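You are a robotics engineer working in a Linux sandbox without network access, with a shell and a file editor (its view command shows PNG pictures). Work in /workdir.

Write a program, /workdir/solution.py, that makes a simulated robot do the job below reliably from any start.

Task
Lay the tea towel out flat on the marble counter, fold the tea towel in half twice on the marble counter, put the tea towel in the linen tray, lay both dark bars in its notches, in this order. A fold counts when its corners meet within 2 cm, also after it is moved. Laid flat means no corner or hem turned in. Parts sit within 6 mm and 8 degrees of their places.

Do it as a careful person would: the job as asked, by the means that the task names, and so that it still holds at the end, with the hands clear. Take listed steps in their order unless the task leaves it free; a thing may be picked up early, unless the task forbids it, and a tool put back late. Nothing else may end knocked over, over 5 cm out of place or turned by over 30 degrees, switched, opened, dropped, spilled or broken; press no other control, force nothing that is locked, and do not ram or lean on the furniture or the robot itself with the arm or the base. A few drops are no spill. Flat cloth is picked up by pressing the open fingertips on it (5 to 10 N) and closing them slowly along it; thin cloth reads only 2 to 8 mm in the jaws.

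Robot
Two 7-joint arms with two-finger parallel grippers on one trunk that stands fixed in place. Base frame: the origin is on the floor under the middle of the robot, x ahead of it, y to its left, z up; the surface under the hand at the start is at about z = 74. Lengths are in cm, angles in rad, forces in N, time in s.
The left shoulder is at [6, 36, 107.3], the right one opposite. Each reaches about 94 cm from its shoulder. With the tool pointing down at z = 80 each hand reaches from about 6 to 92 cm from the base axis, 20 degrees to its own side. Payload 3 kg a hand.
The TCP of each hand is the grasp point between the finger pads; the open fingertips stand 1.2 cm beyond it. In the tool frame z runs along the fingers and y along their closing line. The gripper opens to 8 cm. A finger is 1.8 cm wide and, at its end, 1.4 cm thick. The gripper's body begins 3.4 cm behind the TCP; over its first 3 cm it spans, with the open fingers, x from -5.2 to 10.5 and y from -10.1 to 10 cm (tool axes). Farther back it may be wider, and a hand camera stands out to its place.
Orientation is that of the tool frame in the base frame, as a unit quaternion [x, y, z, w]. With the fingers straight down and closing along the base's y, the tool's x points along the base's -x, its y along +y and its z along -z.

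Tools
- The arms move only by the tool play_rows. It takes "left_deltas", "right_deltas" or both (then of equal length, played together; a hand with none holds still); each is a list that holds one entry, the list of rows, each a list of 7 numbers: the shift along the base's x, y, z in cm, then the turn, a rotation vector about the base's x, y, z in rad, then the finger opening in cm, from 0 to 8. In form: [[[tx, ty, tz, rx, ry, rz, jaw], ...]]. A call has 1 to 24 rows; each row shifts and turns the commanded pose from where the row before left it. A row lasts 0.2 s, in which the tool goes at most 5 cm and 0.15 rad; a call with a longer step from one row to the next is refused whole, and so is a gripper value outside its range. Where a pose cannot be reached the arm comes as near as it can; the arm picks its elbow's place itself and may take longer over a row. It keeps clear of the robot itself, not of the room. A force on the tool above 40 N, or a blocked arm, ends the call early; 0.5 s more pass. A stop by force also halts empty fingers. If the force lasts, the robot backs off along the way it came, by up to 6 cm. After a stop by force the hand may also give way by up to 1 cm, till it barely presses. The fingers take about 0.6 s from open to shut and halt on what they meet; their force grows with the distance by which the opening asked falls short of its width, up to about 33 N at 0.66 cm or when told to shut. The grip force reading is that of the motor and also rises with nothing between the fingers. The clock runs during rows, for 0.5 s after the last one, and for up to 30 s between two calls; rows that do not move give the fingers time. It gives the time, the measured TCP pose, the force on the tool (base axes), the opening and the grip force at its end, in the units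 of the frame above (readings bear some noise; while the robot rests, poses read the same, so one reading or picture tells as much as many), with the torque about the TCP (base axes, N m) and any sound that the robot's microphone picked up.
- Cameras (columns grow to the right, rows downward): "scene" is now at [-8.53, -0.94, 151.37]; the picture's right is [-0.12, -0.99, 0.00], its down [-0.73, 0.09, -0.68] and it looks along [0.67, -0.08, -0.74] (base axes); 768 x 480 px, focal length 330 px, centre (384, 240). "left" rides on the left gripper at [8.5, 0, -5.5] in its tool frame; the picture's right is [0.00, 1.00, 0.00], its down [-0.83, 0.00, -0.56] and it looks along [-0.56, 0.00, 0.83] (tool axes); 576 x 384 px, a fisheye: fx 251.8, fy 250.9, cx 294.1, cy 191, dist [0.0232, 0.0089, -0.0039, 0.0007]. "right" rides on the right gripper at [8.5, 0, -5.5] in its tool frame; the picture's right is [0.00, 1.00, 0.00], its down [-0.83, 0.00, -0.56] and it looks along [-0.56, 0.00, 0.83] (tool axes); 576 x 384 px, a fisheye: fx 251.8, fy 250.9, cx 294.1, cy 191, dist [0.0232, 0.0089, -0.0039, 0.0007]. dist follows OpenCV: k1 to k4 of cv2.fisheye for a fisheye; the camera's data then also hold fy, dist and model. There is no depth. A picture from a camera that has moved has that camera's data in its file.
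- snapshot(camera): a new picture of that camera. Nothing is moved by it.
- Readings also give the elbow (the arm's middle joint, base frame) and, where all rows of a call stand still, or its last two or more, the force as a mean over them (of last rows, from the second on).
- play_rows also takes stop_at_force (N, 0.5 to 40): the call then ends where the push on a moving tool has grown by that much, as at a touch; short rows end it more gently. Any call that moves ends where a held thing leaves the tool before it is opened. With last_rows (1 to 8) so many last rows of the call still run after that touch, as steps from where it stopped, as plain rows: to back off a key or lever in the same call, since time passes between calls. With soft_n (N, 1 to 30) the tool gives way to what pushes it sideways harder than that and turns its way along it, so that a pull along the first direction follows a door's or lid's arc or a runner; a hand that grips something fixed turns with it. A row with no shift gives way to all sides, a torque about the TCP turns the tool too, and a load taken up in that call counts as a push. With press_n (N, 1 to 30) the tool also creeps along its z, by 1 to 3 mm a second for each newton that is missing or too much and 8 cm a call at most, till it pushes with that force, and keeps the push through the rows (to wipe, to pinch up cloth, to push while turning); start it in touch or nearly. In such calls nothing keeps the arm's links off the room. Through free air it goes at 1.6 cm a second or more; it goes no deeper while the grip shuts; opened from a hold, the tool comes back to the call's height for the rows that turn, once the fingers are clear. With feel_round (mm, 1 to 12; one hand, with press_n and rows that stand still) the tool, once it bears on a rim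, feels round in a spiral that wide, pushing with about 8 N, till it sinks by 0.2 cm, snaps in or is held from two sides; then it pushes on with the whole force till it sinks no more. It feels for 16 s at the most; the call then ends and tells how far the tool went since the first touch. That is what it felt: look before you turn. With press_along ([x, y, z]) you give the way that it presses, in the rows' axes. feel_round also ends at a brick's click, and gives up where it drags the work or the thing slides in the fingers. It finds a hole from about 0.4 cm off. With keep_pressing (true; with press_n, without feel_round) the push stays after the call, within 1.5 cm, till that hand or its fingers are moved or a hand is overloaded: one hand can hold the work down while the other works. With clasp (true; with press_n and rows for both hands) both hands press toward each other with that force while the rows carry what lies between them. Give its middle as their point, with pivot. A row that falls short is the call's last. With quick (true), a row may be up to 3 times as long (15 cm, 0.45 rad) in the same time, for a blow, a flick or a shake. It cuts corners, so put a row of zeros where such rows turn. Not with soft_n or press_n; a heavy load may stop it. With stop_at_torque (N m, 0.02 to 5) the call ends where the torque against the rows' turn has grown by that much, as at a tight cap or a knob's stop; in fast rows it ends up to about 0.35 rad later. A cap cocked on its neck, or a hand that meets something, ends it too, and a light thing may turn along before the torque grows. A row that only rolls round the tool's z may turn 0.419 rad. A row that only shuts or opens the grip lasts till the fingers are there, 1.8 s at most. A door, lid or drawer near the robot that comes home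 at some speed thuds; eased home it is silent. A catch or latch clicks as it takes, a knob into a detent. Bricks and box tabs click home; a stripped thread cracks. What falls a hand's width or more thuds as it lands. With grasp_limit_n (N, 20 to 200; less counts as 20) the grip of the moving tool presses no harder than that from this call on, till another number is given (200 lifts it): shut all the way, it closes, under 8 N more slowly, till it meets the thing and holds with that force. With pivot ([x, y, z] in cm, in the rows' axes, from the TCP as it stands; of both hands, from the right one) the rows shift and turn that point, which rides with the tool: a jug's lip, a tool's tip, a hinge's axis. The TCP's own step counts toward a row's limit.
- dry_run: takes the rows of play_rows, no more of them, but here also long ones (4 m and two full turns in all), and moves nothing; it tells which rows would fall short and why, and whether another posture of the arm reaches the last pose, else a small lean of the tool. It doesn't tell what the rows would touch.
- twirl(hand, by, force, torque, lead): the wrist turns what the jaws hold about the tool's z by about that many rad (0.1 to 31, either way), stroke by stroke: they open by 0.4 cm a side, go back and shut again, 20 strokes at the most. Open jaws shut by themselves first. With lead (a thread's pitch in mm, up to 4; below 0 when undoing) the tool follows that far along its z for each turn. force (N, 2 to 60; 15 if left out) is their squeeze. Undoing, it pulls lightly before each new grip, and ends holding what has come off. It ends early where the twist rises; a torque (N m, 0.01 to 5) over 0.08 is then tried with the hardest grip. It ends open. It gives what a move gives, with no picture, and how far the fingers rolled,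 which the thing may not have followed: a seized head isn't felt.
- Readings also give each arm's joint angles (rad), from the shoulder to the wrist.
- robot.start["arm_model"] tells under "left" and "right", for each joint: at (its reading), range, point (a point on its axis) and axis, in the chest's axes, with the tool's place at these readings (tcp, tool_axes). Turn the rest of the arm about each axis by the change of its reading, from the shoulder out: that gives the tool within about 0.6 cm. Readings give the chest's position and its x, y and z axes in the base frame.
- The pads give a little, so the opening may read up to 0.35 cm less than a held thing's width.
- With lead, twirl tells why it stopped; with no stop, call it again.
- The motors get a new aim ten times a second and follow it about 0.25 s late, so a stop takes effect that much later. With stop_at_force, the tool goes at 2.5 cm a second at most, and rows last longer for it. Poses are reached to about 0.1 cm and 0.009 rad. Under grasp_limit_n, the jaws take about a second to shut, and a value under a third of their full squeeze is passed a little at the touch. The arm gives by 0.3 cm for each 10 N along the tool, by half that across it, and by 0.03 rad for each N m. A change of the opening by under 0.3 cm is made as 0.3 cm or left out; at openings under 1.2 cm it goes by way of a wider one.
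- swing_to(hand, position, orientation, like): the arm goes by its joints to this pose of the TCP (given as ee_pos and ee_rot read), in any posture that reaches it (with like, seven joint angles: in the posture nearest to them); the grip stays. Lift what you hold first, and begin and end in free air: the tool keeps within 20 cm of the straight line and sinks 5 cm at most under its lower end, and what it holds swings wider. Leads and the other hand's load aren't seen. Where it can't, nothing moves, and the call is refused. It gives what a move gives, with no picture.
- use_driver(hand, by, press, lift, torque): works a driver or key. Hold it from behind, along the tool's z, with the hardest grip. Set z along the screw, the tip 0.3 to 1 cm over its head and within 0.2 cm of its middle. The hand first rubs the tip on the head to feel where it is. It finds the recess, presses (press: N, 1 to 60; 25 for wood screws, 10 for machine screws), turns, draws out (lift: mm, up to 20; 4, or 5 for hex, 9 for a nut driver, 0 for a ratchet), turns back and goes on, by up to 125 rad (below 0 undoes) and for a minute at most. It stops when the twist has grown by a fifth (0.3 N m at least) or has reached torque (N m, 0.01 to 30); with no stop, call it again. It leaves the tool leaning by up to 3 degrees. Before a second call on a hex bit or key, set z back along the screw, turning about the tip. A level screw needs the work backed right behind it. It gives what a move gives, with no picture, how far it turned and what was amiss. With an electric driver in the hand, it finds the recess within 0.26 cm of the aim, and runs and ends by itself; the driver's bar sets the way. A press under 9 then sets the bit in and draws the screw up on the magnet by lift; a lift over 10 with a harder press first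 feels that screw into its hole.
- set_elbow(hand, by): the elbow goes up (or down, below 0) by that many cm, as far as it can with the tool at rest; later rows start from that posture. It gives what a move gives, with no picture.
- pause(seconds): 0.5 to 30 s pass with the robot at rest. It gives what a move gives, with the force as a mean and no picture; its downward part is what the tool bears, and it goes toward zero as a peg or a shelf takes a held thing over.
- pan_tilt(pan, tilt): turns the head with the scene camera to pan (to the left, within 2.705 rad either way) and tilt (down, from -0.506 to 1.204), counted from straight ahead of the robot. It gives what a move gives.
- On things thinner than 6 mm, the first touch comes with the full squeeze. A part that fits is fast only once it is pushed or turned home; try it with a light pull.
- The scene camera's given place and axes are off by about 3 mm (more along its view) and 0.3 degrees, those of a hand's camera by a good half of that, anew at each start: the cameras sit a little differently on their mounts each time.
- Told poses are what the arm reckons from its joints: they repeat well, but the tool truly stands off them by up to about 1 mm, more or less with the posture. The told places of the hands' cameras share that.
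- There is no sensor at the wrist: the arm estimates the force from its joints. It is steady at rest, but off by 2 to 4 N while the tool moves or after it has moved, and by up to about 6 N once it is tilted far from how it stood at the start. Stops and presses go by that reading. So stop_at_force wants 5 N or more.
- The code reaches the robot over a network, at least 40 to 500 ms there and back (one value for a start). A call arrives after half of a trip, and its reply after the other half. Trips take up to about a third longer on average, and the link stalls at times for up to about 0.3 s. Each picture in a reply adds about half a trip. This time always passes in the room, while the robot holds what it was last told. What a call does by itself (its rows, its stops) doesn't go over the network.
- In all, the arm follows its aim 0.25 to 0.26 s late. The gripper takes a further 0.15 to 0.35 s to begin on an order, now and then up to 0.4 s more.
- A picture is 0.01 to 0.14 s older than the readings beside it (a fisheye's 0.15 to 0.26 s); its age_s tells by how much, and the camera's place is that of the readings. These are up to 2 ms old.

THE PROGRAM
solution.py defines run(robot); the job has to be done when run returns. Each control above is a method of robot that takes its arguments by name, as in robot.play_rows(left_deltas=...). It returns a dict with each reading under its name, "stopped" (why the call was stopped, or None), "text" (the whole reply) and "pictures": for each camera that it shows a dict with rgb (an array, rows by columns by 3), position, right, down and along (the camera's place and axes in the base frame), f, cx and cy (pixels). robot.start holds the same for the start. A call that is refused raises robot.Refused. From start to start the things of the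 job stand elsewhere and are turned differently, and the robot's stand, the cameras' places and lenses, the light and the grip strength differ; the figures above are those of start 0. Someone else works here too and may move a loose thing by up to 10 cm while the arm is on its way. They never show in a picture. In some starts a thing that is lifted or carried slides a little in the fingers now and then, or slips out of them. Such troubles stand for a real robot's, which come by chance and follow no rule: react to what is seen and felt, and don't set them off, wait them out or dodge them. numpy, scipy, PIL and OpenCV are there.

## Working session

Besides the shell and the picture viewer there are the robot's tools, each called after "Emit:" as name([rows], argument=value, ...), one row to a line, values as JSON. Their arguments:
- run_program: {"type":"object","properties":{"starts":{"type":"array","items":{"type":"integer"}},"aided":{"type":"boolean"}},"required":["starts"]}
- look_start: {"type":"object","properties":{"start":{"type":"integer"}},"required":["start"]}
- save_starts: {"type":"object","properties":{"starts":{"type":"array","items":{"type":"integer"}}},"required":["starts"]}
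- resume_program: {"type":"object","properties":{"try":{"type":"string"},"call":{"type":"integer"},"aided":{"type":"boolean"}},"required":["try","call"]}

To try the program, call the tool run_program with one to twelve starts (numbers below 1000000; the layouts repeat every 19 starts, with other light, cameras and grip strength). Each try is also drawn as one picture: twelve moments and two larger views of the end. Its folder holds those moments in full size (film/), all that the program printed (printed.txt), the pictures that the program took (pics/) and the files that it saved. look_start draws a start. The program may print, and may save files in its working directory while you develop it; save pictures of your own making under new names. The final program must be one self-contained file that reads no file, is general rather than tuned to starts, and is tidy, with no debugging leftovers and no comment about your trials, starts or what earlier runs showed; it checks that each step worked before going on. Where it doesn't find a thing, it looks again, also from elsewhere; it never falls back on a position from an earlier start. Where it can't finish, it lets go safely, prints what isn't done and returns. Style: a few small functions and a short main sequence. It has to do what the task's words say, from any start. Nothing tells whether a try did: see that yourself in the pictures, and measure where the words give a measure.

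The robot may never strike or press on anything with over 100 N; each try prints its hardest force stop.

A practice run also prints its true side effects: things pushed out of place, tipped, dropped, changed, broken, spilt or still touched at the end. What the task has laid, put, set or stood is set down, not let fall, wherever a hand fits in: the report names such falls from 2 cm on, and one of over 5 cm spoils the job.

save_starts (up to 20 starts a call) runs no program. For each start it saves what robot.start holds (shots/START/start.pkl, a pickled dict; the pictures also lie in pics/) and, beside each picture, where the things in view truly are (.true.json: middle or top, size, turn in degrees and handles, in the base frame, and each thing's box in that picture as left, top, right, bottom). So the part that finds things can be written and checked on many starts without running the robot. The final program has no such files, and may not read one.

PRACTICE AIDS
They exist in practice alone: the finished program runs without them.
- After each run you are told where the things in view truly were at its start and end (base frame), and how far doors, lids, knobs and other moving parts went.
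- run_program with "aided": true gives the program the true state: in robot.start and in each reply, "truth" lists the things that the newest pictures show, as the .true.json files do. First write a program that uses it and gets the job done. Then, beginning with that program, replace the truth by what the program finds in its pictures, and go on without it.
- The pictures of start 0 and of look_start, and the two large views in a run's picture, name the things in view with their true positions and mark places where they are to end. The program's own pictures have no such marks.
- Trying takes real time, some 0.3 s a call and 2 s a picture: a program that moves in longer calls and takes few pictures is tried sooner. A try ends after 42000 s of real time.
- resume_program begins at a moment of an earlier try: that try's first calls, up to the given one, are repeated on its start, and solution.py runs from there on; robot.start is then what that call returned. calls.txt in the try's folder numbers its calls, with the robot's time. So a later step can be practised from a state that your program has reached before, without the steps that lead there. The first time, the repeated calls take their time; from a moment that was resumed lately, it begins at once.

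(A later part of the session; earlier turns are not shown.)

```bash
cd /workdir; cat src/p5_fold.py src/p6_bars.py
```

```text
# ---------------------------------------------------------------- folding

def fold_once(arms, site, sheet):
    """Lift the towel by the middles of its short hems and lay it down doubled, with the open edge to the robot."""
    edges = {}
    for hand, side in zip(HANDS, (1, -1)):
        at, behind = sheet.at([side * (LONG / 2 - 2.5)] * 2, [-0.55, 4])
        edges[hand] = Edge(at, -side * left_of(unit(behind - at)), np.zeros(2))
    arms.jaw.update(left=4.8, right=4.8)
    arms.move(**{hand: [over(hand, edge, 92)] for hand, edge in edges.items()})
    arms.pinch(4.8, **edges)
    left, right = arms.at("left"), arms.at("right")
    span, x = np.linalg.norm(left - right), max(site.front - 2, NEAREST - 2)
    arms.move(step=3, **abreast(site.lane, span, ((left[0] + right[0]) / 2, 94), (x, 94)))
    arms.rest(1)
    arms.move(step=2.5, **abreast(site.lane, span, (x + 5, 90.5), (x + 13, 87.5), (x + 19, 83), (x + 23, 76.8)))
    arms.release(6, *HANDS)


def slant(sheet):
    """Whether the far hem lies to the left (1) or to the right (-1) of the near one."""
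    near_left, near_right, far_right, far_left = sheet_corners(sheet)
    return 1 if np.linalg.norm(near_right - far_left) > np.linalg.norm(near_left - far_right) else -1


def see_strip(arms, site):
    arms.move(right=[parked(site, "right")])
    cloth = view(arms, site, "left", (max(site.front - 2, NEAREST - 2) + 16, site.lane), 103, TOP + 0.4)
    return check_size(in_order(outline(cloth), way(0)), LONG + 0.3, SHORT / 2, (1.6, 0.8))


def fold_end(arms, strip, side):
    """Fold the strip's left (1) or right (-1) end on to the other, if the pinch there catches both layers."""
    across = left_of(unit(strip[1] - strip[0]))
    start, end = [near + 8.5 * unit(far - near) for near, far in (strip[[0, 3]], strip[[1, 2]])][::side]
    along = unit(end - start)
    at = lambda point, onward, z: pose(point + onward * along, z, heading(across))
    arms.pinch(5.3, left=Edge(start, across, along))
    depth = (arms.at("left")[:2] - start) @ along
    arms.move(step=2.5, left=[at(start, depth + 3, 80)])
    if arms.opening("left") < 0.34:
        arms.move(step=2, left=[at(start, depth, 76.6)])
        arms.release(7, "left")
        return False
    arms.move(step=2.5, left=[at(start, depth + 9, 87), at(start, depth + 20, 91), at(end, -depth - 11, 87),
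                              at(end, -depth - 4, 81), at(end, -0.35 - depth, 76.6)])
    arms.release(7, "left")
    return True


def fold_again(arms, site, side):
    """Fold the strip, from the given side if its layers can be caught there, and tell from which side it was."""
    for side in (side, -side, side):
        if fold_end(arms, see_strip(arms, site), side):
            return side
    raise Trouble("the pinch catches one layer only")


# ---------------------------------------------------------------- into the tray

def see_tray(arms, site, looks=0):
    """The tray's pose and the picture that shows it, from other places after many looks."""
    arms.jaw["right"] = 8
    for x, y in np.roll([(11, -86), (11, -78), (11, -94), (20, -86)], -max(looks - 4, 0), 0):
        arms.move(right=[pose((site.front + x, site.left + y), 106, 0)])
        pic = arms.look("right")
        for tray in find_boxes(pic, site, TRAY_BOX):
            return tray, pic
    raise Trouble("the tray does not show")


def slide_to_edge(arms, site, side):
    """Slide the folded towel till its four corners stand out over the counter's front edge; give their y."""
    goal, inward = np.array([site.front - OVERHANG, site.lane - 9]), way(52 * side)
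    at = (max(site.front - 2, NEAREST - 2) + 14, site.lane - 13 * side)
    for _ in range(4):
        quad = outline(view(arms, site, "left", at, 99, TOP + 0.9), site.front + 1)
        quad = check_size(in_order(quad, way(heading(inward) - 52 * side)), LONG / 2 + 0.3, SHORT / 2 + 0.5, 2.5)
        corner, opposite = quad[[1, 3] if side > 0 else [0, 2]]
        inward = unit(opposite - corner)
        if abs(corner[0] - goal[0]) < 0.5 and abs(heading(inward)) < 8:
            return corner[1]
        turn = heading(inward) / 2
        arms.stroke(8, 8, left=(pose(corner + 12 * inward, TOUCH, turn), pose(goal + 12 * way(0), TOUCH, -turn)))
        at, inward = goal + (14, 0), way(0)
    raise Trouble("the towel does not slide to the edge")


def take_corners(arms, site, y):
    """Scoop the overhanging corners up with the lower finger, grip them by their faces and lift the towel."""
    lean = np.clip(65 - 2.3 * (41 - site.front), 40, 65)
    fingers, upward = way(lean - 90), way(lean)
    scoop = np.array([(-4.5, -4.4, 8), (-1.2, -4.4, 8), (-1.3, -3.4, 7), (-1.6, -2.3, 6), (-1.9, -1.3, 5), (-1.9, -0.5, 4),
                      (-1.2, -0.3, 3.4), (-0.6, -0.2, 2.8), (-0.6, 0, 2), (-0.6, 0.1, 1.4)])
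    tips, widths = scoop[:, :2], scoop[:, 2]
    tips[:-3, 1] = np.maximum(tips[:-3, 1], 2.1 - widths[:-3] * upward[1])
    path = tips + (site.front, TOP) - 1.2 * fingers + widths[:, None] / 2 * upward
    spot = lambda x, z, tilt=lean: pose((x, y), z, 90, tilt)
    arms.jaw["right"] = 8
    arms.move(left=[parked(site, "left")] * 2, right=[spot(site.front + 8, 94, 0), spot(path[0, 0], 82)])
    arms.move(step=2, right=[spot(*path[0]), spot(*path[1])])
    arms.play({"right": [[dx, 0, dz, 0, 0, 0, w] for (dx, dz), w in zip(np.diff(path[1:], axis=0), widths[2:])]})
    arms.grip(0, "right")
    if arms.opening("right") < 0.34:
        arms.grip(4, "right")
        arms.move(step=2, right=[spot(*path[-1] - 5 * fingers)])
        raise Trouble("the grip missed the corners")
    arms.move(step=2.5, right=[spot(site.front, 81, lean - 10), spot(site.front + 5, 93, 20), spot(site.front + 14, 104, 0)])


def lay_in_tray(arms, tray, side):
    """Lay the towel down along its diagonal, so that the held corners end in a near corner of the tray."""
    toward = tray.angle - 38 * side
    at = lambda distance, z, lean=0: pose(tray.at + (distance - 14.5) * way(toward), z, toward + 90, lean)
    arms.move(step=3, right=[at(30, 105.5)])
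    arms.rest(1)
    arms.move(step=2, right=[at(29, 102), at(26, 99.5), at(17, 93), at(10, 85), at(6.5, 82, 15)])
    arms.feel(10, right=[at(3.8, 79.4, 20)])
    arms.release(4, "right")


def check_stowed(arms, site):
    """Make sure that the towel lies folded in the tray."""
    tray, _ = see_tray(arms, site)
    quad = outline(view(arms, site, "right", tray.at - (2, 0), 100, TOP + 1.7))
    check_size(in_order(quad, way(tray.angle)), SHORT / 2 + 0.5, LONG / 2 + 0.3, 2)
    if np.linalg.norm(quad.mean(0) - tray.at) > 3.5:
        raise Trouble("the towel is not in the tray")


def stow_towel(arms, site):
    """Spread the towel, fold it twice and put it in the tray, starting over where a step goes wrong."""
    for _ in arms.attempts(TRIES):
        try:
            sheet = spread(arms, site)
            fold_once(arms, site, sheet)
            side = fold_again(arms, site, slant(sheet))
            y = slide_to_edge(arms, site, side)
            tray, _ = see_tray(arms, site)
            take_corners(arms, site, y)
            lay_in_tray(arms, tray, side)
            return check_stowed(arms, site)
        except Trouble as trouble:
            print("Starting over with the towel:", trouble)
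            put_down(arms, site)
    raise Trouble("the towel is not folded and in the tray, and no bar is laid")


# ---------------------------------------------------------------- the bars

def over_bar(bar, z):
    return pose(bar.at, z, bar.angle)


def take_bar(arms, bar, bottom):
    """Look at a bar again from close by, grip it by its middle and lift it; give where it lay."""
    arms.jaw["right"] = 3.1
    if bottom == TOP:
        arms.move(right=[pose(bar.at + 4 * way(bar.angle - 90), 88, bar.angle - 90)])
        bar = fit_box(arms.look("right"), bar_box(bottom), bar)
        if not bar:
            raise Trouble("the bar is no longer where it was")
    spot = over_bar(bar, bottom + GRIP_HEIGHT)
    arms.move(right=[raised(spot, 86), raised(spot, max(79.5, spot[2] + 3))])
    if arms.feel(10, right=[spot]) and arms.at("right")[2] > spot[2] + 0.6:
        raise Trouble("something is in the fingers' way")
    arms.grip(0, "right")
    if abs(arms.opening("right") - BAR[1]) > 0.4:
        raise Trouble("the grip missed the bar")
    arms.move(step=2.5, right=[raised(spot, 83)])
    return bar


def seat_bar(arms, line):
    """Lower the held bar into a pair of notches, feeling for them where it comes down on the rim."""
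    seated, clear = NOTCH_FLOOR + GRIP_HEIGHT, RIM + GRIP_HEIGHT + 1.2
    wiggle = [[*way(line.angle + 90) * 0.15 * x, 0, 0, 0, 0.02 * turn, 0]
              for x, turn in ((1, 0), (-2, 0), (1, 0), (0, 1), (0, -1), (0, -1), (0, 1))]
    for miss in (0, 0.35, -0.35, 0.7, -0.7, 0):
        spot = over_bar(line._replace(at=line.at + miss * way(line.angle - 90)), clear)
        arms.move(step=3, right=[arms.here("right", clear), spot])
        if not arms.feel(6, right=[raised(spot, seated - 0.8)]):
            break
        if arms.at("right")[2] > seated + 0.35:
            arms.press(5, right=wiggle)
        if arms.at("right")[2] < seated + 0.35:
            return
    raise Trouble("the bar does not find the notches")


def move_bar(arms, bar, bottom, line):
    """Bring a bar into a pair of notches, or else set it back down."""
    try:
        bar = take_bar(arms, bar, bottom)
        seat_bar(arms, line)
    except Trouble as trouble:
        print("Laying a bar again:", trouble)
        if arms.holds("right"):
            with suppress(Trouble):
                arms.move(step=3, right=[arms.here("right", 82), over_bar(bar, 82)])
                arms.feel(6, right=[over_bar(bar, bottom + GRIP_HEIGHT - 0.5)])
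    arms.release(3.1, "right")


def fetch_bar(arms, site, pic, tray, line):
    """Bring a bar that lies in no notch toward the given ones: one that fell into the tray, or the nearest loose one."""
    filled = [notches for notches in notch_lines(tray) if bar_lies_in(pic, notches)]
    for bar in find_boxes(pic, site, bar_box(NOTCH_FLOOR)):
        if outside(bar.at, tray, TRAY) < 0 and all(np.linalg.norm(bar.at - notches.at) > 3 for notches in filled):
            return move_bar(arms, bar, NOTCH_FLOOR - 0.3, line)
    loose = [bar for bar in find_boxes(pic, site, bar_box(TOP)) if outside(bar.at, tray, TRAY) > 0
             and all(abs((bar.at - notches.at) @ way(tray.angle)) > 5 for notches in filled)]
    if not loose:
        raise Trouble("a bar does not show")
    bar, *others = sorted(loose, key=lambda bar: bar.at[0])
    if outside(bar.at, tray, TRAY) < 3.9 or any(outside(bar.at, other, BAR) < 3 for other in others):
        return arms.stroke(5, 0, right=(over_bar(bar, TOUCH), over_bar(bar._replace(at=bar.at + (0, 15)), TOUCH)))
    return move_bar(arms, bar, TOP, line)


def sits_well(arms, line):
    """Look at a bar in its notches from close by, and shift it if it is off their middle."""
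    arms.move(right=[pose(line.at + 3 * way(line.angle - 90), 90, line.angle - 90)])
    shift = bar_shift(arms.look("right"), line)
    if abs(shift) > 0.45:
        move_bar(arms, line._replace(at=line.at + shift * way(line.angle)), NOTCH_FLOOR, line)
    return abs(shift) <= 0.45


def lay_bars(arms, site):
    """Lay a bar in each pair of notches, looking after each one."""
    for done in range(ROUNDS):
        tray, pic = see_tray(arms, site, done)
        empty = [line for line in notch_lines(tray) if not bar_lies_in(pic, line)]
        try:
            if empty:
                fetch_bar(arms, site, pic, tray, empty[0])
            elif all(sits_well(arms, line) for line in notch_lines(tray)):
                return
        except Trouble as trouble:
            print("Looking at the bars again:", trouble)
    raise Trouble("the bars are not both in their notches")


def run(robot):
    arms = Arms(robot)
    try:
        site = survey(arms)
        stow_towel(arms, site)
        lay_bars(arms, site)
        print("The towel lies folded in the tray, under both bars.")
    except Trouble as trouble:
        print("Not done:", trouble)
        with suppress(Trouble):
            arms.release(4, *HANDS)
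```

```bash
cd /workdir; cat src/p1_see.py
```

```text
# ---------------------------------------------------------------- seeing

def project(pic, points):
    """Pixel columns and rows of base-frame points."""
    d = points - np.asarray(pic["position"])
    x, y, z = d @ pic["right"], d @ pic["down"], d @ pic["along"]
    r = np.maximum(np.hypot(x, y), 1e-9)
    t = np.arctan2(r, z)
    if "dist" in pic:
        t = t * (1 + sum(k * t ** (2 * i + 2) for i, k in enumerate(pic["dist"])))
    else:
        t = np.tan(np.minimum(t, 1.5))
    return pic["cx"] + pic["f"] * t * x / r, pic["cy"] + pic.get("fy", pic["f"]) * t * y / r


def marble_white(rgb):
    """The log colour of the marble: the brightest large part of a picture."""
    rgb = cv2.blur(rgb.astype("f"), (5, 5))[:260].reshape(-1, 3)
    rgb = rgb[rgb.max(1) < 250]
    least = rgb.min(1)
    return np.log(np.median(rgb[least > np.percentile(least, 88)], 0) + 2)


def balanced(pic, white):
    """The picture with its log colours against the marble's."""
    return {**pic, "log": (np.log(cv2.GaussianBlur(pic["rgb"].astype("f"), (0, 0), 0.6) + 2) - white).astype("f")}


def colours(pic, points):
    """Brightness, redness and yellowness at a grid of points, and which of them are in view."""
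    u, v = project(pic, points)
    r, g, b = np.moveaxis(cv2.remap(pic["log"], u.astype("f"), v.astype("f"), cv2.INTER_LINEAR), -1, 0)
    rows, cols = pic["log"].shape[:2]
    seen = (u > 1) & (u < cols - 2) & (v > 1) & (v < rows - 2)
    if "dist" in pic:
        seen &= (np.hypot(u - pic["cx"], v - pic["cy"]) < 280) & (v < 325)
    return g, r - g, g - b, seen


class Plan:
    """A picture laid out on a level plane, with rows along x and columns along y."""

    def __init__(self, pic, low, high, z=TOP + 0.1, res=5):
        self.low, self.res = np.array(low, float), res
        self.x, self.y = np.meshgrid(*[np.arange(a, b, 1 / res) for a, b in zip(low, high)], indexing="ij")
        points = np.stack([self.x, self.y, np.full_like(self.x, z)], -1)
        self.light, self.red, self.yellow, self.seen = colours(pic, points)

    def at(self, image, points):
        return ndimage.map_coordinates(image, ((points - self.low) * self.res).T, order=1, mode="nearest")

    def points(self, mask):
        return np.stack([self.x[mask], self.y[mask]], -1)

    def grown(self, mask, width):
        n = int(width * self.res) | 1
        return cv2.dilate(mask.astype("u1"), cv2.getStructuringElement(cv2.MORPH_ELLIPSE, (n, n))) > 0

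    def opened(self, mask, width):
        return self.grown(~self.grown(~mask, width), width)

    def closed(self, mask, width):
        return ~self.opened(~mask, width)


def largest(mask):
    labels, count = ndimage.label(mask)
    return labels == 1 + np.argmax(np.bincount(labels.ravel(), minlength=2)[1:]) if count else mask


class Cloth(Plan):
    """A plan of the towel: tone runs from 0 (no cloth) to 1 (red check), mask is its outline."""

    def __init__(self, pic, counter, z=TOP + 0.1):
        super().__init__(pic, (counter.front - 10, counter.left - 110), (counter.front + 50, counter.left + 6), z)
        beside = (self.x < counter.front + 0.3) | (self.y > counter.left - 0.3)
        checks = self.opened((self.red > 0.55) & (self.yellow < 0.25) & self.seen & ~beside, 0.5)
        near = self.grown(largest(self.grown(checks, 5)), 4.5)
        tint = self.red + 0.8 * self.yellow
        marble = (self.seen & ~near & ~beside & (np.abs(tint) < 0.15) & (self.light > -1.2)).astype("f")
        spread = lambda image: cv2.GaussianBlur(image, (0, 0), 4 * self.res)
        tint = tint - spread(tint * marble) / (spread(marble) + 1e-4)
        self.tone = (np.log1p(np.clip(tint, 0, 1) / 0.1) / np.log1p(10)).astype("f")
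        dull = self.light + self.red < np.where(beside, -0.5, -1.0)
        other = ((self.yellow > np.where(beside, 0.14, 0.2)) | dull) & (self.red < 0.7)
        self.tone[~self.seen | ~near | self.opened(other, 0.3)] = 0
        body = self.opened((self.tone > 0.36) & (self.red > self.yellow) & ~beside, 0.5)
        self.mask = ndimage.binary_fill_holes(largest(self.opened(self.closed(body, 2.4), 1.0)))


def check_pattern(p, q, reds, firsts=(1.32, 1.615)):
    """The tone at p along the long hem and q along the short hem from a corner.

    reds tells for both hems whether the first stripe across them is a red one.
    """
    a, b = [0.5 + (0.5 - red) * np.tanh(2.7 * np.sin(np.pi * (np.maximum(s, 0.5) - first) / STRIPE))
            for s, red, first in zip((p, q), reds, firsts)]
    inside = (1 + np.tanh(p / 0.2)) * (1 + np.tanh(q / 0.2)) / 4
    return inside * np.minimum(0.22 + 0.3 * (a + b) + 0.4 * a * b, 1)


def corner_weight(p, q):
    """How much each spot round a corner counts: most of all the bare marble next to it."""
    edge = np.minimum(p, q)
    weight = (edge > -2) * (np.maximum(p, q) < 5.2) * np.exp(-(p * p + q * q) / 25) * np.where(edge < -0.3, 2, 1)
    return weight / weight.sum()


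Corner = namedtuple("Corner", "at long short misfit")


def fit_corner(cloth, at, long, short, reds):
    """Refine a corner's place and the directions of its hems against the check pattern."""
    p, q = np.mgrid[-1.9:5.2:0.25, -1.9:5.2:0.25].reshape(2, -1)
    model, weight = check_pattern(p, q, reds), corner_weight(p, q)
    spots = lambda s: s[:2] + np.outer(p, s[2:4]) + np.outer(q, s[4:])

    def residual(s):
        error = cloth.at(cloth.tone, spots(s)) - model
        stretch = [np.hypot(*s[2:4]) - 1, np.hypot(*s[4:]) - 1, 0.15 * s[2:4] @ s[4:]]
        return np.r_[np.sqrt(weight) * (error - np.clip(weight @ error, -0.1, 0.1)), 0.3 * np.array(stretch)]

    s = least_squares(residual, np.r_[at, long, short], x_scale=[1, 1, .2, .2, .2, .2], max_nfev=25).x
    unseen = weight @ (1 - cloth.at(cloth.seen.astype("f"), spots(s)))
    return Corner(s[:2], unit(s[2:4]), unit(s[4:]), np.linalg.norm(residual(s)) + 0.3 * unseen)


def find_corners(cloth, limit):
    """The towel's corners that lie open on the marble, the clearest first."""
    offsets = np.moveaxis(np.mgrid[-7:7.01:2 / cloth.res, -7:7.01:2 / cloth.res], 0, -1)
    small = cv2.GaussianBlur(cloth.tone, (0, 0), 1)[::2, ::2]
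    blur = lambda image, kernel: cv2.filter2D(image, -1, kernel.astype("f"), borderType=cv2.BORDER_CONSTANT)
    hems = [np.array([way(a), way(a + span)]) for a in range(0, 360, 10) for span in (78, 98)]
    fits = []
    for reds in product((0, 1), repeat=2):
        errors = []
        for hem in hems:
            p, q = np.moveaxis(offsets @ np.linalg.inv(hem), -1, 0)
            model, weight = check_pattern(p, q, reds, (1.47, 1.47)), corner_weight(p, q)
            errors.append(blur(small ** 2, weight) - 2 * blur(small, weight * model) + (weight * model ** 2).sum())
        error, best = np.min(errors, 0), np.argmin(errors, 0)
        dips = np.argwhere((error == ndimage.minimum_filter(error, 5)) & (error < 0.035))
        for dip in sorted(dips, key=lambda d: error[tuple(d)])[:4]:
            at, (u, v) = cloth.low + dip * 2 / cloth.res, hems[best[tuple(dip)]]
            fits += [fit_corner(cloth, at, u, v, reds), fit_corner(cloth, at, v, u, reds[::-1])]
    corners = []
    for fit in sorted(fits, key=lambda c: c.misfit):
        if fit.misfit < limit and all(np.linalg.norm(fit.at - c.at) > 4 for c in corners):
            corners.append(fit)
    return corners


def lies_on_top(cloth, corner):
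    """Whether the checks run on unbroken along a corner's long hem, as they do where no other layer covers it."""
    def follow(reds):
        shape, misfits = np.r_[corner.at, corner.long, corner.short, np.zeros(4)], []
        for reach in range(6, 19, 3):
            p, q = np.mgrid[0.3:reach:0.3, 0.3:5:0.3].reshape(2, -1)
            model, basis = check_pattern(p, q, reds), np.c_[p ** 0, p, q, p * p / 100, p * q / 100]

            def residual(s):
                error = cloth.at(cloth.tone, basis @ s.reshape(5, 2)) - model
                stretch = np.array([np.hypot(*s[2:4]), np.hypot(*s[4:6])]) - 1
                return np.r_[(error - error.mean()) / np.sqrt(p.size), 0.3 * stretch, 0.02 * s[6:]]

            shape = least_squares(residual, shape, x_scale=[1, 1, .1, .1, .2, .2, 1, 1, 1, 1], max_nfev=15).x
            misfits.append(np.linalg.norm(residual(shape)))
        return misfits

    return min(map(follow, product((0, 1), repeat=2)))[-1] < 0.115


def tip_of(cloth, outward):
    """The point of the towel that stands out farthest in a direction, and the area of its last 5 cm."""
    points = cloth.points(cloth.opened(cloth.mask, 2))
    depth = (points @ outward).max() - points @ outward
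    band = points[np.abs(depth - 2) < 1]
    aside = np.abs((band - points[depth.argmin()]) @ left_of(outward))
    return band[aside < aside.min() + 6].mean(0) + 2 * outward, (depth < 5).sum() / cloth.res ** 2


def outline(cloth, beyond=0.0):
    """The corners of the folded towel, from straight lines along its four sides where they lie past x = beyond."""
    body = cloth.closed(cloth.mask, 6)
    rim = cloth.points(body & cloth.grown(~body, 0.6))
    box, lines = cv2.boxPoints(cv2.minAreaRect(rim.astype("f"))), []
    for a, b in zip(box, np.roll(box, -1, 0)):
        along, across = ((rim - (a + b) / 2) @ v for v in (unit(b - a), left_of(unit(b - a))))
        side = rim[(np.abs(along) < np.linalg.norm(b - a) / 2 - 2) & (np.abs(across) < 3.5) & (rim[:, 0] > beyond)]
        if len(side) < 20:
            raise Trouble("the towel is out of shape")
        u, v, x, y = cv2.fitLine(side.astype("f"), cv2.DIST_L1, 0, 0.01, 0.001).ravel()
        lines.append([-v, u, v * x - u * y])
    meets = np.cross(lines, np.roll(lines, 1, 0)).astype(float)
    return meets[:, :2] / meets[:, 2:]


def in_order(quad, ahead):
    """A quadrangle's near left, near right, far right and far left corner, as seen looking along ahead."""
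    ways = np.array([way(heading(ahead) + turn) for turn in (135, -135, -45, 45)])
    return quad[np.argmax(ways @ np.array([unit(corner - quad.mean(0)) for corner in quad]).T, 1)]


def sides(quad):
    return np.linalg.norm(quad - np.roll(quad, -1, 0), axis=1)


def check_size(quad, length, width, slack):
    if (np.abs(sides(quad) - [length, width] * 2).reshape(2, 2) > slack).any():
        raise Trouble("the towel is out of shape")
    return quad


Sheet = namedtuple("Sheet", "at misfit flaw")


def whole_pattern(p, q, reds):
    """The tone at p along the towel's length and q along its width from its middle."""
    a, b = [0.5 + (0.5 - red) * np.tanh(2.7 * np.sin(np.pi * s / STRIPE)) for s, red in zip((p, q), reds)]
    inside = (1 + np.tanh((LONG / 2 - np.abs(p)) / 0.2)) * (1 + np.tanh((SHORT / 2 - np.abs(q)) / 0.2)) / 4
    return inside * np.minimum(0.22 + 0.3 * (a + b) + 0.4 * a * b, 1)


def fit_sheet(cloth, front):
    """Bend the whole check pattern on to the spread towel.

    Gives the places of its points, counted from the middle to the left and to the back, and the mean and worst misfit.
    """
    near_left, near_right, far_right, far_left = check_size(in_order(outline(cloth), way(0)), LONG, SHORT, 7)
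    back = unit(far_left + far_right - near_left - near_right)
    p, q = np.mgrid[-23.2:23.3:0.4, -18.2:18.3:0.4]
    terms = lambda p, q: np.polynomial.legendre.legvander2d(np.divide(p, LONG / 2), np.divide(q, SHORT / 2), (6, 5))
    basis, orders = terms(p, q).reshape(p.size, -1), np.add.outer(range(7), range(6)).ravel()
    guess = (far_left + far_right) / 2 + np.outer(p / LONG, far_left - far_right) + np.outer(q - SHORT / 2, back)

    def refine(shape, model, order, blur):
        tone = cv2.GaussianBlur(cloth.tone, (0, 0), blur * cloth.res)
        slopes, stiffness = np.gradient(tone, 1 / cloth.res), np.tile(np.where(orders > order, 1e6, 1 + orders ** 2 / 4), 2)
        for _ in range(12):
            spots = basis @ shape
            on_top = spots[:, 0] > front + 0.6
            error = (ndimage.gaussian_filter(model, blur / 0.4).ravel() - cloth.at(tone, spots)) * on_top
            slope = np.hstack([basis * (cloth.at(s, spots) * on_top)[:, None] for s in slopes])
            shape = shape + np.linalg.solve(slope.T @ slope + np.diag(stiffness), slope.T @ error).reshape(2, -1).T
        return error.std(), shape, model, error.reshape(p.shape)

    start = np.linalg.lstsq(basis, guess, rcond=None)[0]
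    fit = min((refine(start, whole_pattern(p, q, reds), 2, 0.5) for reds in product((0, 1), repeat=2)), key=lambda f: f[0])
    for order, blur in ((4, 0.5), (11, 0.2)):
        fit = refine(fit[1], fit[2], order, blur)
    misfit, shape, _, error = fit
    return Sheet(lambda p, q: (terms(p, q) @ shape).squeeze(), misfit, np.sqrt(ndimage.gaussian_filter(error ** 2, 1.5).max()))


def sheet_corners(sheet, inset=0.0):
    """The near left, near right, far right and far left corner, or the points so far inside of both hems."""
    return sheet.at(np.array([1, -1, -1, 1]) * (LONG / 2 - inset), np.array([-1, -1, 1, 1]) * (SHORT / 2 - inset))


def unevenness(sheet):
    """The worst sign of a crease, a turned-in corner or a turned-in hem: below 1 on a towel that lies flat."""
    quad = sheet_corners(sheet)
    tips = 6 * np.sqrt(2) - np.linalg.norm(quad - sheet_corners(sheet, 6), axis=1)
    return max(sheet.flaw / 0.26, tips.max() / 0.85, np.max([LONG, SHORT] * 2 - sides(quad)) / 1.0)
```

```bash
cd /workdir; cat src/p2_things.py; cat dev/spy.py; cat dev/f1q.py; python dev/f1q.py 044 046
```

```text
Counter = namedtuple("Counter", "front left")
Pose = namedtuple("Pose", "at angle")


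def commonest(values, within=0.7):
    """The value round which most of the values gather."""
    values = np.asarray(values)
    close = np.abs(values[:, None] - values) < within
    return float(np.median(values[close[close.sum(1).argmax()]]))


def find_counter(pic):
    """The front and left edges of the marble."""
    plan = Plan(pic, (20, -80), (100, 80), TOP, res=4)
    pale = (np.abs(plan.red) < 0.13) & (np.abs(plan.yellow) < 0.1) & (plan.light > -0.85) & plan.seen
    marble = largest(plan.opened(plan.closed(pale, 0.8), 4))
    if marble.sum() < 1200 * plan.res ** 2:
        return None
    front = commonest(plan.x[marble.argmax(0), 0][marble.any(0)])
    rows = marble.any(1) & (plan.x[:, 0] < front + 30)
    return Counter(front, commonest(plan.y[0, -1 - marble[:, ::-1].argmax(1)][rows]))


def find_card(pics, counter):
    """Points along the foot of the printed card at the back, from the plane in which two views of its print agree."""
    across, up = np.meshgrid(np.arange(-40, 40, 0.7), np.arange(0, 18, 0.7))

    def card(s):
        foot = np.array([s[0], counter.left - 45]) + across[..., None] * way(90 + s[1])
        return np.dstack([foot + (up * np.sin(np.radians(s[2])))[..., None] * way(s[1]),
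                          TOP + up * np.cos(np.radians(s[2]))])

    def prints(s):
        views = [colours({**pic, "log": pic["log"][:250]}, card(s)) for pic in pics]
        return [np.clip(-red - yellow - 0.2, 0, 0.4) * views[0][3] * views[1][3] for _, red, yellow, _ in views]

    def discord(s):
        a, b = prints(s)
        return -(a * b).sum() / np.sqrt((a * a).sum() * (b * b).sum() + 1)

    guess = min(product(counter.front + np.arange(28, 56, 1.5), range(-24, 25, 6), (10, 25)), key=discord)
    best = minimize(discord, guess, method="Nelder-Mead", options={"initial_simplex": guess + np.eye(4, 3) * (1, 4, 6)})
    if best.fun > -0.6:
        return []
    printed = across[np.minimum(*prints(best.x)) > 0.1]
    return card(best.x)[0, (across[0] > printed.min() - 5) & (across[0] < printed.max() + 5), :2]


def ramp(value, zero, one):
    return np.clip((value - zero) / (one - zero), 0, 1)


def like_tray(light, red, yellow):
    return ramp(yellow, 0.03, 0.25) * ramp(red, -0.1, 0.05)


def like_bar(light, red, yellow):
    return ramp(red, 0.04, 0.16) * ramp(red, 0.6, 0.45) * ramp(red - yellow, -0.02, 0.04) * ramp(light + red, -0.15, -0.3)


def outside(points, oblong, size):
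    """How far points lie outside an oblong of the given pose and size."""
    return np.maximum(*[np.abs((points - oblong.at) @ way(oblong.angle + 90 * k)) - size[k] / 2 for k in (0, 1)])


Box = namedtuple("Box", "size bottom end_top side_top likeness")
TRAY_BOX = Box(TRAY, TOP, END_WALL, RIM, like_tray)


def bar_box(bottom):
    return Box(BAR, bottom, bottom + BAR[1], bottom + BAR[1], like_bar)


def fit_box(pic, box, rough):
    """The exact pose of an oblong thing, from its outline against the background, or None."""
    along, out = np.meshgrid(np.linspace(-0.4, 0.4, 31), np.arange(-0.55, 0.6, 0.1))
    camera = [(pic["position"][:2] - rough.at) @ way(rough.angle + turn) for turn in (0, 90)]
    strips = []
    for axis, sign in product((0, 1), (-1, 1)):
        z = box.bottom if sign * camera[axis] > box.size[axis] / 2 else (box.end_top, box.side_top)[axis]
        level = [sign * (box.size[axis] / 2 + out), along * box.size[1 - axis]]
        strips.append(np.dstack([level[axis], level[1 - axis], np.full_like(out, z)]))
    spots, inside = np.vstack(strips), np.vstack([0.5 - 0.5 * np.tanh(out / 0.15)] * 4)

    def misfit(s):
        points = spots @ Rotation.from_euler("z", s[2], degrees=True).as_matrix().T + [s[0], s[1], 0]
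        return np.abs(box.likeness(*colours(pic, points)[:3]) - inside).mean()

    steps = np.arange(-1.6, 1.7, 0.4)
    guess = min((np.r_[rough.at, rough.angle] + d for d in product(steps, steps, (-2, 0, 2))), key=misfit)
    best = minimize(misfit, guess, method="Nelder-Mead", options={"initial_simplex": guess + np.eye(4, 3) * (.3, .3, 1)})
    return Pose(best.x[:2], best.x[2]) if best.fun < 0.3 else None


def find_boxes(pic, counter, box):
    """The poses of all oblong things of one kind on the right of the counter, the clearest first."""
    plan = Plan(pic, (counter.front - 4, counter.left - 125), (counter.front + 60, counter.left - 35),
                (box.bottom + box.side_top) / 2, res=3)
    alike = (box.likeness(plan.light, plan.red, plan.yellow) * plan.seen * (plan.x > counter.front + 0.2)).astype("f")
    offsets = np.moveaxis(np.mgrid[-20:20.01:1 / plan.res, -20:20.01:1 / plan.res], 0, -1)
    angles, scores = np.arange(-45, 135, 3), []
    for out in (outside(offsets, Pose(0, angle), box.size) for angle in angles):
        core, flank = np.abs(out + 0.8) < 0.7, np.abs(out - 1) < 0.4
        scores.append(cv2.filter2D(alike, -1, (core / core.sum() - 0.6 * flank / flank.sum()).astype("f")))
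    score, poses = np.max(scores, 0), []
    while score.max() > 0.5:
        i, j = np.unravel_index(score.argmax(), score.shape)
        rough = Pose(np.array([plan.x[i, j], plan.y[i, j]]), angles[np.argmax([s[i, j] for s in scores])])
        score[outside(np.dstack([plan.x, plan.y]), rough, np.add(box.size, (8, 0))) < 1] = 0
        poses.append(fit_box(pic, box, rough))
    return [found for found in poses if found]


def notch_lines(tray):
    """The poses that bars have in the far and in the near pair of notches."""
    return [Pose(tray.at + end * NOTCH * way(tray.angle), tray.angle + 90) for end in (1, -1)]


def profile(pic, line, along, z, aside=0.0):
    """Brightness, redness and yellowness along a level line."""
    across = np.multiply.outer(aside + np.linspace(-0.35, 0.35, 5), way(line.angle + 90))
    level = line.at + np.multiply.outer(along, way(line.angle)) + across[:, None]
    return np.mean(colours(pic, np.dstack([level, np.full(level.shape[:2], z)]))[:3], 1)


def bar_lies_in(pic, line):
    light, red, _ = profile(pic, line, np.arange(-7, 7, 0.1), NOTCH_FLOOR + BAR[1])
    return np.mean((red > 0.15) & (red < 0.5) & (light + red < -0.2)) > 0.85


def bar_shift(pic, line):
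    """How far the middle of a bar in its notches lies from the middle between the tray's walls."""
    along, shifts = np.arange(-18, 18, 0.05), np.arange(-5, 5, 0.05)

    def middle(inside, length):
        steps = np.gradient(ndimage.gaussian_filter1d(inside, 4))
        return shifts[np.argmax(np.interp(shifts - length / 2, along, steps) - np.interp(shifts + length / 2, along, steps))]

    seen = profile(pic, line, along, NOTCH_FLOOR + BAR[1])
    light, red, _ = seen - np.median(seen[:, np.abs(along) < 7], 1, keepdims=True)
    walls = sum(like_tray(*profile(pic, line, along, RIM, aside)) for aside in (-2.5, 2.5))
    return middle(-np.minimum(np.hypot(light, 2 * red), 0.8), BAR[0]) - middle(walls, TRAY[1])


# ---- dev wrapper
import builtins, os, sys, traceback, json
START = int(os.getcwd().split("start")[-1]) if "start" in os.getcwd() else 0
def log(*a):
    with open("log.txt", "a") as f: builtins.print(*a, file=f)
def print(*a):
    log("**", *a)
R = lambda v, n=1: str(np.round(np.asarray(v, float), n).tolist()).replace(", ", ",")
class Spy:
    def __init__(s, robot): s.r = robot; s.start = robot.start; s.Refused = robot.Refused; s.n = 0; s.seen = {}; s.truth = robot.start.get("truth")
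    def __getattr__(s, name):
        def f(**k):
            r = getattr(s.r, name)(**k); s.n += 1
            who = ">".join(fr.name for fr in traceback.extract_stack()[:-1] if fr.filename == f.__code__.co_filename and fr.name not in ("run", "_run", "play", "trial", "stow_towel", "g", "pinch_corners", "<listcomp>", "<dictcomp>", "<module>"))
            line = f"{s.n} [{r.get('t', 0):.0f}] {who}"
            if name == "snapshot": line += " " + k["camera"]
            else:
                for h in HANDS:
                    if h + "_deltas" in k: line += f" {h[0].upper()}{R(r[h + '_ee_pos'])} F{np.round(r[h + '_force']).astype(int).tolist()} o{r[h + '_opening']}".replace(", ", ",")
                if r.get("stopped"): line += " STOP " + r["stopped"][:70]
            s.truth = r.get("truth") or s.truth
            new = {}
            for t in r.get("truth") or []:
                if t["name"] == "tea towel": new["T"] = f"{t['own_corners']} {t['lies_open']} {t['top_z']}".replace(", ", ",")
                if t["name"] == "linen tray" and "centre" in t: new["Y"] = R(t["centre"] + [t["yaw"]])
                if t["name"] == "dark bar": new["B"] = (new.get("B", "") + " " + R(t["centre"] + [t["yaw"], t["tilt"]])).strip()
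            for key, v in new.items():
                if v != s.seen.get(key): line += f"\n      {key} " + v
                s.seen[key] = v
            log(line)
            return r
        return f
_find = find_corners
def find_corners(cloth, limit=0.2):
    cs = _find(cloth, 0.14)
    log("   corners", [(np.round(c.at, 1).tolist(), round(heading(c.long)), round(heading(c.short)), round(float(c.misfit), 3)) for c in cs[:6]])
    return [c for c in cs if c.misfit < limit]
def spied(name, show, only=lambda caller: True):
    inner = globals()[name]
    def g(*a, **k):
        r = inner(*a, **k)
        if only(sys._getframe(1).f_code.co_name): log("   " + name, show(r, *a))
        return r
    globals()[name] = g
P = lambda p: p and R(np.r_[p.at, p.angle], 2)
spied("in_order", lambda q, *a: f"{R(q)} sides {R(sides(q))}")
spied("find_boxes", lambda r, pic, c, box: f"{box.size} {box.bottom} " + " ".join(map(P, r)))
spied("fit_box", lambda r, *a: P(r), lambda caller: caller != "find_boxes")
spied("bar_shift", lambda r, *a: r and round(r, 2))
spied("lies_on_top", lambda r, *a: r)
spied("survey", lambda r, *a: R(r))
spied("fit_sheet", lambda r, *a: f"U {unevenness(r):.2f} std {r.misfit:.3f} flaw {r.flaw:.2f} tips {R(8.49 - np.linalg.norm(sheet_corners(r) - sheet_corners(r, 6), axis=1))} sides {R(sides(sheet_corners(r)))} quad {R(sheet_corners(r))}")
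_run = globals().get("run")
def run(robot):
    try: (globals().get("trial") or _run)(Spy(robot))
    except Exception:
        log("** " + traceback.format_exc()[-400:].replace("\n", " "))
import sys,glob,re,numpy as np
for d in sorted(sum((glob.glob(f'runs/{int(r):03d}_start*') for r in sys.argv[1:]),[])):
    rows=[]
    for l in open(d+'/log.txt'):
        if l[0].isdigit(): rows.append([l.strip(),rows[-1][1] if rows else None])
        elif l.startswith('      T'): rows[-1][1]=np.array(eval(l.split()[1]))
    order=None
    for l,T in rows:
        w=l.split()[2]
        if 'fold_once' not in w: order=None; continue
        if order is None:
            c=T[:,:2]-T[:,:2].mean(0); order=[np.argmax(c@v) for v in ((-1,1),(1,1),(-1,-1),(1,-1))]; print(d[5:]); H={}
        P=T[order]
        for h,v in re.findall(r' ([LR])(\[[^]]*\])',l): H[h]=np.array(eval(v))
        if re.search('feel|pinch>grip|pinch>press',w):
            n=lambda h,i: np.linalg.norm(H[h][:2]-P[i,:2])+max(0,74-P[i,2])
            print('  ',w.split('>')[-1],'L near %.1f far %.1f diff %.1f | R near %.1f far %.1f diff %.1f'%(n('L',0),n('L',1),n('L',1)-n('L',0),n('R',2),n('R',3),n('R',3)-n('R',2)),re.findall(r'F\[[^]]*\] o\S+',l))
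        if 'rest' in w: print('   hang z',P[:,2].tolist())
        if 'rise' in w: print('   end',(P[0]-P[1]).round(1).tolist(),(P[2]-P[3]).round(1).tolist())
044_start104
   feel L near 17.5 far 18.4 diff 0.9 | R near 16.9 far 18.3 diff 1.4 ['F[1,3,0] o4.77', 'F[0,4,0] o4.8']
   press L near 15.6 far 16.6 diff 1.1 | R near 14.9 far 16.9 diff 2.0 ['F[1,1,8] o1.25', 'F[-1,1,7] o1.23']
   grip L near 14.9 far 16.5 diff 1.6 | R near 14.2 far 17.2 diff 3.0 ['F[0,2,7] o0.44', 'F[-2,2,9] o0.22']
   hang z [78.3, 75.2, 78.1, 74.8]
   end [2.6, 1.1, 0.1] [2.2, 1.0, 0.3]
044_start106
   feel L near 16.9 far 17.7 diff 0.8 | R near 16.9 far 18.6 diff 1.7 ['F[0,1,2] o4.81', 'F[0,1,0] o4.81']
   press L near 15.7 far 18.0 diff 2.3 | R near 15.2 far 17.0 diff 1.7 ['F[0,1,8] o1.26', 'F[0,2,6] o1.32']
   grip L near 15.1 far 17.6 diff 2.6 | R near 14.3 far 17.3 diff 3.0 ['F[1,0,8] o0.0', 'F[0,1,7] o0.25']
   feel L near 15.6 far 18.9 diff 3.4 | R near 14.3 far 17.3 diff 3.0 ['F[2,1,2] o5.75']
   press L near 15.4 far 18.9 diff 3.5 | R near 14.3 far 17.3 diff 3.0 ['F[0,0,6] o1.2']
   grip L near 14.8 far 19.0 diff 4.2 | R near 14.3 far 17.3 diff 2.9 ['F[0,0,6] o0.0']
   feel L near 15.0 far 19.0 diff 4.0 | R near 14.3 far 17.3 diff 2.9 ['F[1,0,1] o6.59']
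   press L near 12.6 far 17.1 diff 4.6 | R near 14.3 far 17.4 diff 3.1 ['F[0,0,6] o1.28']
   grip L near 12.5 far 16.9 diff 4.4 | R near 14.3 far 17.3 diff 3.0 ['F[0,0,6] o0.48']
   hang z [81.7, 75.1, 78.1, 74.5]
   end [5.1, 1.1, 0.6] [3.3, 1.3, -0.1]
046_start19
   feel L near 17.3 far 18.0 diff 0.8 | R near 17.0 far 18.4 diff 1.4 ['F[1,0,0] o4.79', 'F[1,-1,0] o4.81']
   press L near 15.7 far 16.5 diff 0.8 | R near 15.3 far 16.8 diff 1.5 ['F[0,0,8] o1.28', 'F[-1,-1,11] o1.36']
   grip L near 15.9 far 16.0 diff 0.1 | R near 14.8 far 16.8 diff 2.0 ['F[2,1,9] o0.27', 'F[-3,-1,11] o0.48']
   hang z [76.2, 76.3, 78.4, 74.5]
   end [-1.0, -0.3, 0.0] [3.3, 0.0, -0.2]
046_start20
   feel L near 17.2 far 18.1 diff 0.8 | R near 17.0 far 18.3 diff 1.3 ['F[0,0,2] o4.75', 'F[-1,1,0] o4.94']
   press L near 15.8 far 16.3 diff 0.5 | R near 15.2 far 16.6 diff 1.4 ['F[-2,1,10] o1.34', 'F[-3,1,11] o1.33']
   grip L near 15.6 far 15.9 diff 0.3 | R near 15.1 far 16.4 diff 1.4 ['F[-1,0,9] o0.61', 'F[-3,0,11] o0.48']
   hang z [76.4, 76.6, 76.4, 75.9]
   end [-0.8, 0.6, 0.0] [-0.3, 0.8, 0.1]
046_start25
   feel L near 17.1 far 18.4 diff 1.3 | R near 16.1 far 18.5 diff 2.4 ['F[0,1,0] o4.75', 'F[-2,-2,2] o4.75']
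   press L near 15.5 far 16.9 diff 1.4 | R near 14.6 far 17.1 diff 2.5 ['F[-1,1,10] o1.41', 'F[-4,0,10] o1.41']
   grip L near 15.1 far 16.8 diff 1.7 | R near 14.2 far 17.0 diff 2.8 ['F[-2,0,8] o0.57', 'F[-4,0,9] o0.65']
   hang z [77.7, 74.7, 78.0, 74.5]
   end [2.5, 0.6, 0.3] [3.6, 1.8, 1.0]
046_start27
   feel L near 17.3 far 18.1 diff 0.8 | R near 17.0 far 18.6 diff 1.6 ['F[2,-1,1] o4.78', 'F[1,-1,1] o4.79']
   press L near 15.8 far 16.5 diff 0.7 | R near 15.2 far 17.0 diff 1.8 ['F[-1,1,12] o1.33', 'F[-1,0,10] o1.34']
   grip L near 15.9 far 16.0 diff 0.2 | R near 15.1 far 16.5 diff 1.4 ['F[1,0,10] o0.48', 'F[1,0,9] o0.51']
   hang z [76.1, 76.3, 76.5, 76.1]
   end [-1.4, 0.9, 0.1] [-1.0, 1.0, 0.1]
046_start31
   feel L near 17.0 far 18.0 diff 1.0 | R near 16.7 far 18.4 diff 1.8 ['F[0,-1,0] o4.78', 'F[0,-1,0] o4.7']
   press L near 15.5 far 16.4 diff 1.0 | R near 15.0 far 16.9 diff 1.8 ['F[-2,-1,10] o1.32', 'F[-3,1,12] o1.37']
   grip L near 15.7 far 15.8 diff 0.1 | R near 14.8 far 16.5 diff 1.6 ['F[1,0,8] o0.36', 'F[-1,1,10] o0.48']
   hang z [76.2, 76.3, 76.9, 76.2]
   end [-0.9, 0.6, 0.5] [-0.8, 1.1, -0.2]
046_start33
   feel L near 16.7 far 18.6 diff 1.9 | R near 16.8 far 18.4 diff 1.6 ['F[0,2,-1] o4.85', 'F[1,2,0] o4.81']
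   press L near 14.9 far 17.1 diff 2.2 | R near 15.1 far 16.8 diff 1.8 ['F[-1,1,9] o1.37', 'F[0,0,12] o1.23']
   grip L near 14.4 far 17.2 diff 2.7 | R near 14.6 far 16.8 diff 2.2 ['F[-2,1,9] o0.47', 'F[-3,0,11] o0.46']
   hang z [77.8, 74.6, 77.3, 74.8]
   end [3.1, -0.6, 0.2] [2.6, 0.4, 0.8]
```

```bash
cd /workdir; cat dev/tt.py; cat dev/tv.py | head -40; for s in 20 27 31; do echo == $s; grep -A1 -E "fold_once|see_strip" runs/046_start$s/log.txt | grep -vE "^--" | tail -16 | cut -c1-200; done
```

```text
import sys,numpy as np
# tt.py run start from to [regex]: calls with the towel's corners after them
import re
r,s,a,b=map(int,sys.argv[1:5]); pat=sys.argv[5] if len(sys.argv)>5 else ''
rows=[]
for l in open(f'/workdir/runs/{r:03d}_start{s}/log.txt'):
    if l[0].isdigit(): rows.append([int(l.split()[0]),l.strip(),rows[-1][2] if rows else None])
    elif l.startswith('      T'): rows[-1][2]=l.strip()[2:]
for n,l,t in rows:
    if a<=n<=b and re.search(pat,l):
        T=np.array(eval(t.split()[0])); w=l.split()
        print(n,'>'.join(w[2].split('>')[-2:]),' '.join(x for x in w[3:] if x[0] in 'LRo')[:70],'|',t,'sh%.1f'%(np.linalg.norm(T[1]-T[3])-np.linalg.norm(T[0]-T[2])))
import sys;sys.path.insert(0,'/workdir/dev')
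from tools import *
# tv.py cols scale spec...  : plan views of the towel's place
ims=[]
for spec in sys.argv[3:]:
    s=int(spec.split('.')[1]); F,cy=layout(s); c=load(picpath(spec)); lane=np.clip(cy+16.5,8,21)
    im=top(c,F-7,F+43,lane-32,lane+32,float(sys.argv[2])); im=np.clip(im.astype('f')*200/np.percentile(im,80),0,255).astype('u1')
    cv2.putText(im,spec,(4,14),0,.5,(0,200,0),2); ims.append(im)
cv2.imwrite('/workdir/v/a.png',grid(ims,int(sys.argv[1])))
== 20
      T [[38.3,40.3,74.1],[37.7,-5.3,74.1],[69.0,-6.9,74.1],[69.9,38.7,74.5]] 0.91 76.2
59 [145] fold_once>pinch>grip L[53.7,36.8,75.4] F[-1,0,9] o0.61 R[52.8,-3.1,75.4] F[-3,0,11] o0.48
      T [[38.5,40.3,74.1],[37.9,-5.3,74.1],[68.8,-6.8,74.1],[69.5,38.8,74.5]] 0.89 76.4
60 [149] fold_once>move L[35.8,37.2,93.6] F[-1,0,-1] o0.22 R[36.0,-2.8,93.5] F[0,0,1] o0.22
      T [[34.8,40.3,76.4],[35.9,-5.2,76.5],[36.1,-5.9,75.9],[38.0,38.8,76.7]] 0.09 93.8
61 [151] fold_once>rest
      T [[35.1,40.3,76.4],[35.4,-5.2,76.4],[36.1,-5.9,75.9],[37.2,39.3,76.6]] 0.08 93.8
62 [154] fold_once>move L[59.0,37.2,76.8] F[-1,0,1] o0.22 R[58.9,-2.7,76.8] F[-2,0,1] o0.22
      T [[43.9,40.4,74.1],[43.4,-5.1,74.2],[43.7,-5.8,74.1],[44.7,39.8,74.1]] 0.48 77.0
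63 [156] fold_once>release>grip L[59.0,37.2,76.8] F[-1,-1,1] o6.04 R[58.9,-2.7,76.8] F[-1,0,0] o6.02
      T [[43.9,40.4,74.1],[43.4,-5.0,74.2],[43.7,-5.8,74.1],[44.7,39.8,74.1]] 0.5 75.5
64 [158] fold_once>release>rise>move L[59.0,37.2,88.0] F[0,0,-2] o6.04 R[58.9,-2.8,88.0] F[-1,0,-2] o6.02
65 [161] fold_again>fold_again>see_strip>move R[45.5,-26.7,104.0] F[-1,2,-1] o6.02
66 [164] fold_again>fold_again>see_strip>view>move L[52.0,17.2,103.0] F[-1,0,0] o1.55
67 [0] fold_again>fold_again>see_strip>view>see_cloth>look left
   in_order [[43.6,40.0],[43.0,-5.4],[60.4,-5.3],[61.1,39.3]] sides [45.4,17.4,44.7,17.5]
== 27
      T [[42.8,36.0,74.2],[42.8,-9.6,74.2],[74.4,-10.8,74.1],[74.4,34.8,74.1]] 0.92 75.9
72 [164] fold_once>pinch>grip L[58.2,32.2,75.4] F[1,0,10] o0.48 R[57.9,-7.2,75.4] F[1,0,9] o0.51
      T [[42.8,36.0,74.2],[43.0,-9.7,74.2],[74.0,-10.8,74.1],[74.0,34.9,74.1]] 0.91 75.9
73 [168] fold_once>move L[38.0,32.5,93.5] F[2,0,0] o0.22 R[38.1,-7.0,93.5] F[0,-2,1] o0.24
      T [[37.3,36.0,76.1],[38.5,-9.4,76.4],[39.4,-10.3,76.1],[38.0,35.2,76.2]] 0.12 93.7
74 [170] fold_once>rest
      T [[38.2,36.1,76.1],[39.1,-9.4,76.5],[40.2,-10.2,76.1],[39.2,35.2,76.3]] 0.12 93.7
75 [173] fold_once>move L[61.3,32.4,76.8] F[0,0,1] o0.22 R[61.3,-7.0,76.8] F[0,0,0] o0.24
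      T [[45.2,36.0,74.1],[45.7,-9.6,74.2],[46.7,-10.6,74.1],[46.6,35.1,74.1]] 0.5 77.0
76 [174] fold_once>release>grip L[61.3,32.4,76.8] F[1,0,1] o6.0 R[61.3,-7.0,76.8] F[0,0,0] o6.02
      T [[45.2,36.0,74.2],[45.7,-9.6,74.2],[46.7,-10.6,74.1],[46.6,35.1,74.1]] 0.51 75.6
77 [176] fold_once>release>rise>move L[61.3,32.5,88.0] F[1,-1,0] o6.0 R[61.3,-7.0,88.1] F[0,-1,-1] o6.02
78 [179] fold_again>fold_again>see_strip>move R[50.3,-31.3,104.0] F[1,-1,1] o6.02
79 [182] fold_again>fold_again>see_strip>view>move L[54.2,12.7,103.0] F[2,0,1] o1.51
80 [0] fold_again>fold_again>see_strip>view>see_cloth>look left
   in_order [[44.8,35.3],[44.8,-10.1],[62.5,-9.5],[62.5,34.6]] sides [45.4,17.6,44.2,17.6]
== 31
      T [[43.7,40.1,74.7],[44.0,-5.1,74.2],[75.5,-6.1,74.4],[75.0,39.5,74.2]] 0.91 76.2
59 [150] fold_once>pinch>grip L[58.9,36.7,75.4] F[1,0,8] o0.36 R[58.9,-3.1,75.3] F[-1,1,10] o0.48
      T [[43.6,40.1,74.7],[44.2,-5.2,74.2],[75.1,-6.0,74.4],[74.4,39.6,74.2]] 0.9 76.4
60 [154] fold_once>move L[38.0,37.5,93.6] F[1,-1,-2] o0.22 R[38.1,-2.5,93.5] F[0,0,0] o0.24
      T [[36.2,40.5,76.2],[36.5,-4.4,76.9],[37.0,-5.5,76.2],[37.3,39.9,76.3]] 0.13 93.9
61 [156] fold_once>rest
      T [[37.6,40.6,76.2],[38.2,-4.4,76.9],[38.7,-5.4,76.2],[38.7,39.9,76.3]] 0.1 93.9
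62 [160] fold_once>move L[61.2,37.4,76.8] F[0,-1,-1] o0.22 R[61.3,-2.4,76.8] F[0,0,2] o0.24
      T [[45.5,40.5,74.6],[46.2,-4.5,74.3],[47.0,-5.6,74.6],[46.3,39.9,74.1]] 0.49 77.2
63 [162] fold_once>release>grip L[61.2,37.4,76.8] F[0,-1,-1] o6.0 R[61.2,-2.4,76.8] F[1,0,1] o5.98
      T [[45.5,40.5,74.6],[46.2,-4.5,74.3],[47.0,-5.6,74.5],[46.4,39.9,74.1]] 0.51 75.6
64 [163] fold_once>release>rise>move L[61.2,37.4,88.0] F[1,-2,-1] o6.0 R[61.2,-2.4,87.9] F[1,0,1] o5.98
65 [166] fold_again>fold_again>see_strip>move R[50.3,-26.5,104.0] F[1,0,1] o5.98
66 [170] fold_again>fold_again>see_strip>view>move L[54.2,17.6,103.0] F[0,-1,-2] o1.54
67 [0] fold_again>fold_again>see_strip>view>see_cloth>look left
   in_order [[45.1,39.7],[45.8,-5.6],[63.3,-4.7],[62.5,39.7]] sides [45.3,17.6,44.4,17.4]
```

```bash
cd /workdir; ls runs | sed 's/_start.*//' | uniq | tail -22 | tr '\n' ' '; for r in $(seq 30 43); do python dev/f1q.py $r 2>/dev/null | grep -E "start|feel|end" | sed -E "s/\['F.*//; s/near [0-9.]+ far [0-9.]+ //g" | tr '\n' ' ' | sed -E 's/ +/ /g; s/(0[0-9][0-9]_start)/\n\1/g'; done | cut -c1-170
```

```text
025 026 027 028 029 030 031 032 033 034 035 036 037 038 039 040 041 042 043 044 045 046 
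042_start11 feel L diff -2.4 | R diff -0.4 end [-2.5, 1.6, 0.5] [-1.1, 1.0, 0.2] 
042_start2 feel L diff -0.7 | R diff -0.3 end [-1.2, 0.7, 0.0] [-0.8, 0.7, -0.1] 
042_start4 feel L diff -0.5 | R diff -0.2 end [-1.0, 0.7, 0.6] [-0.4, 0.6, -0.1] 
043_start101 feel L diff 2.6 | R diff 1.4 end [-0.7, 0.6, 0.0] [-0.8, 1.6, 0.6] 
043_start103 feel L diff 0.9 | R diff 1.4 end [-0.2, 0.5, 0.1] [-0.5, 0.7, 0.2] 
```

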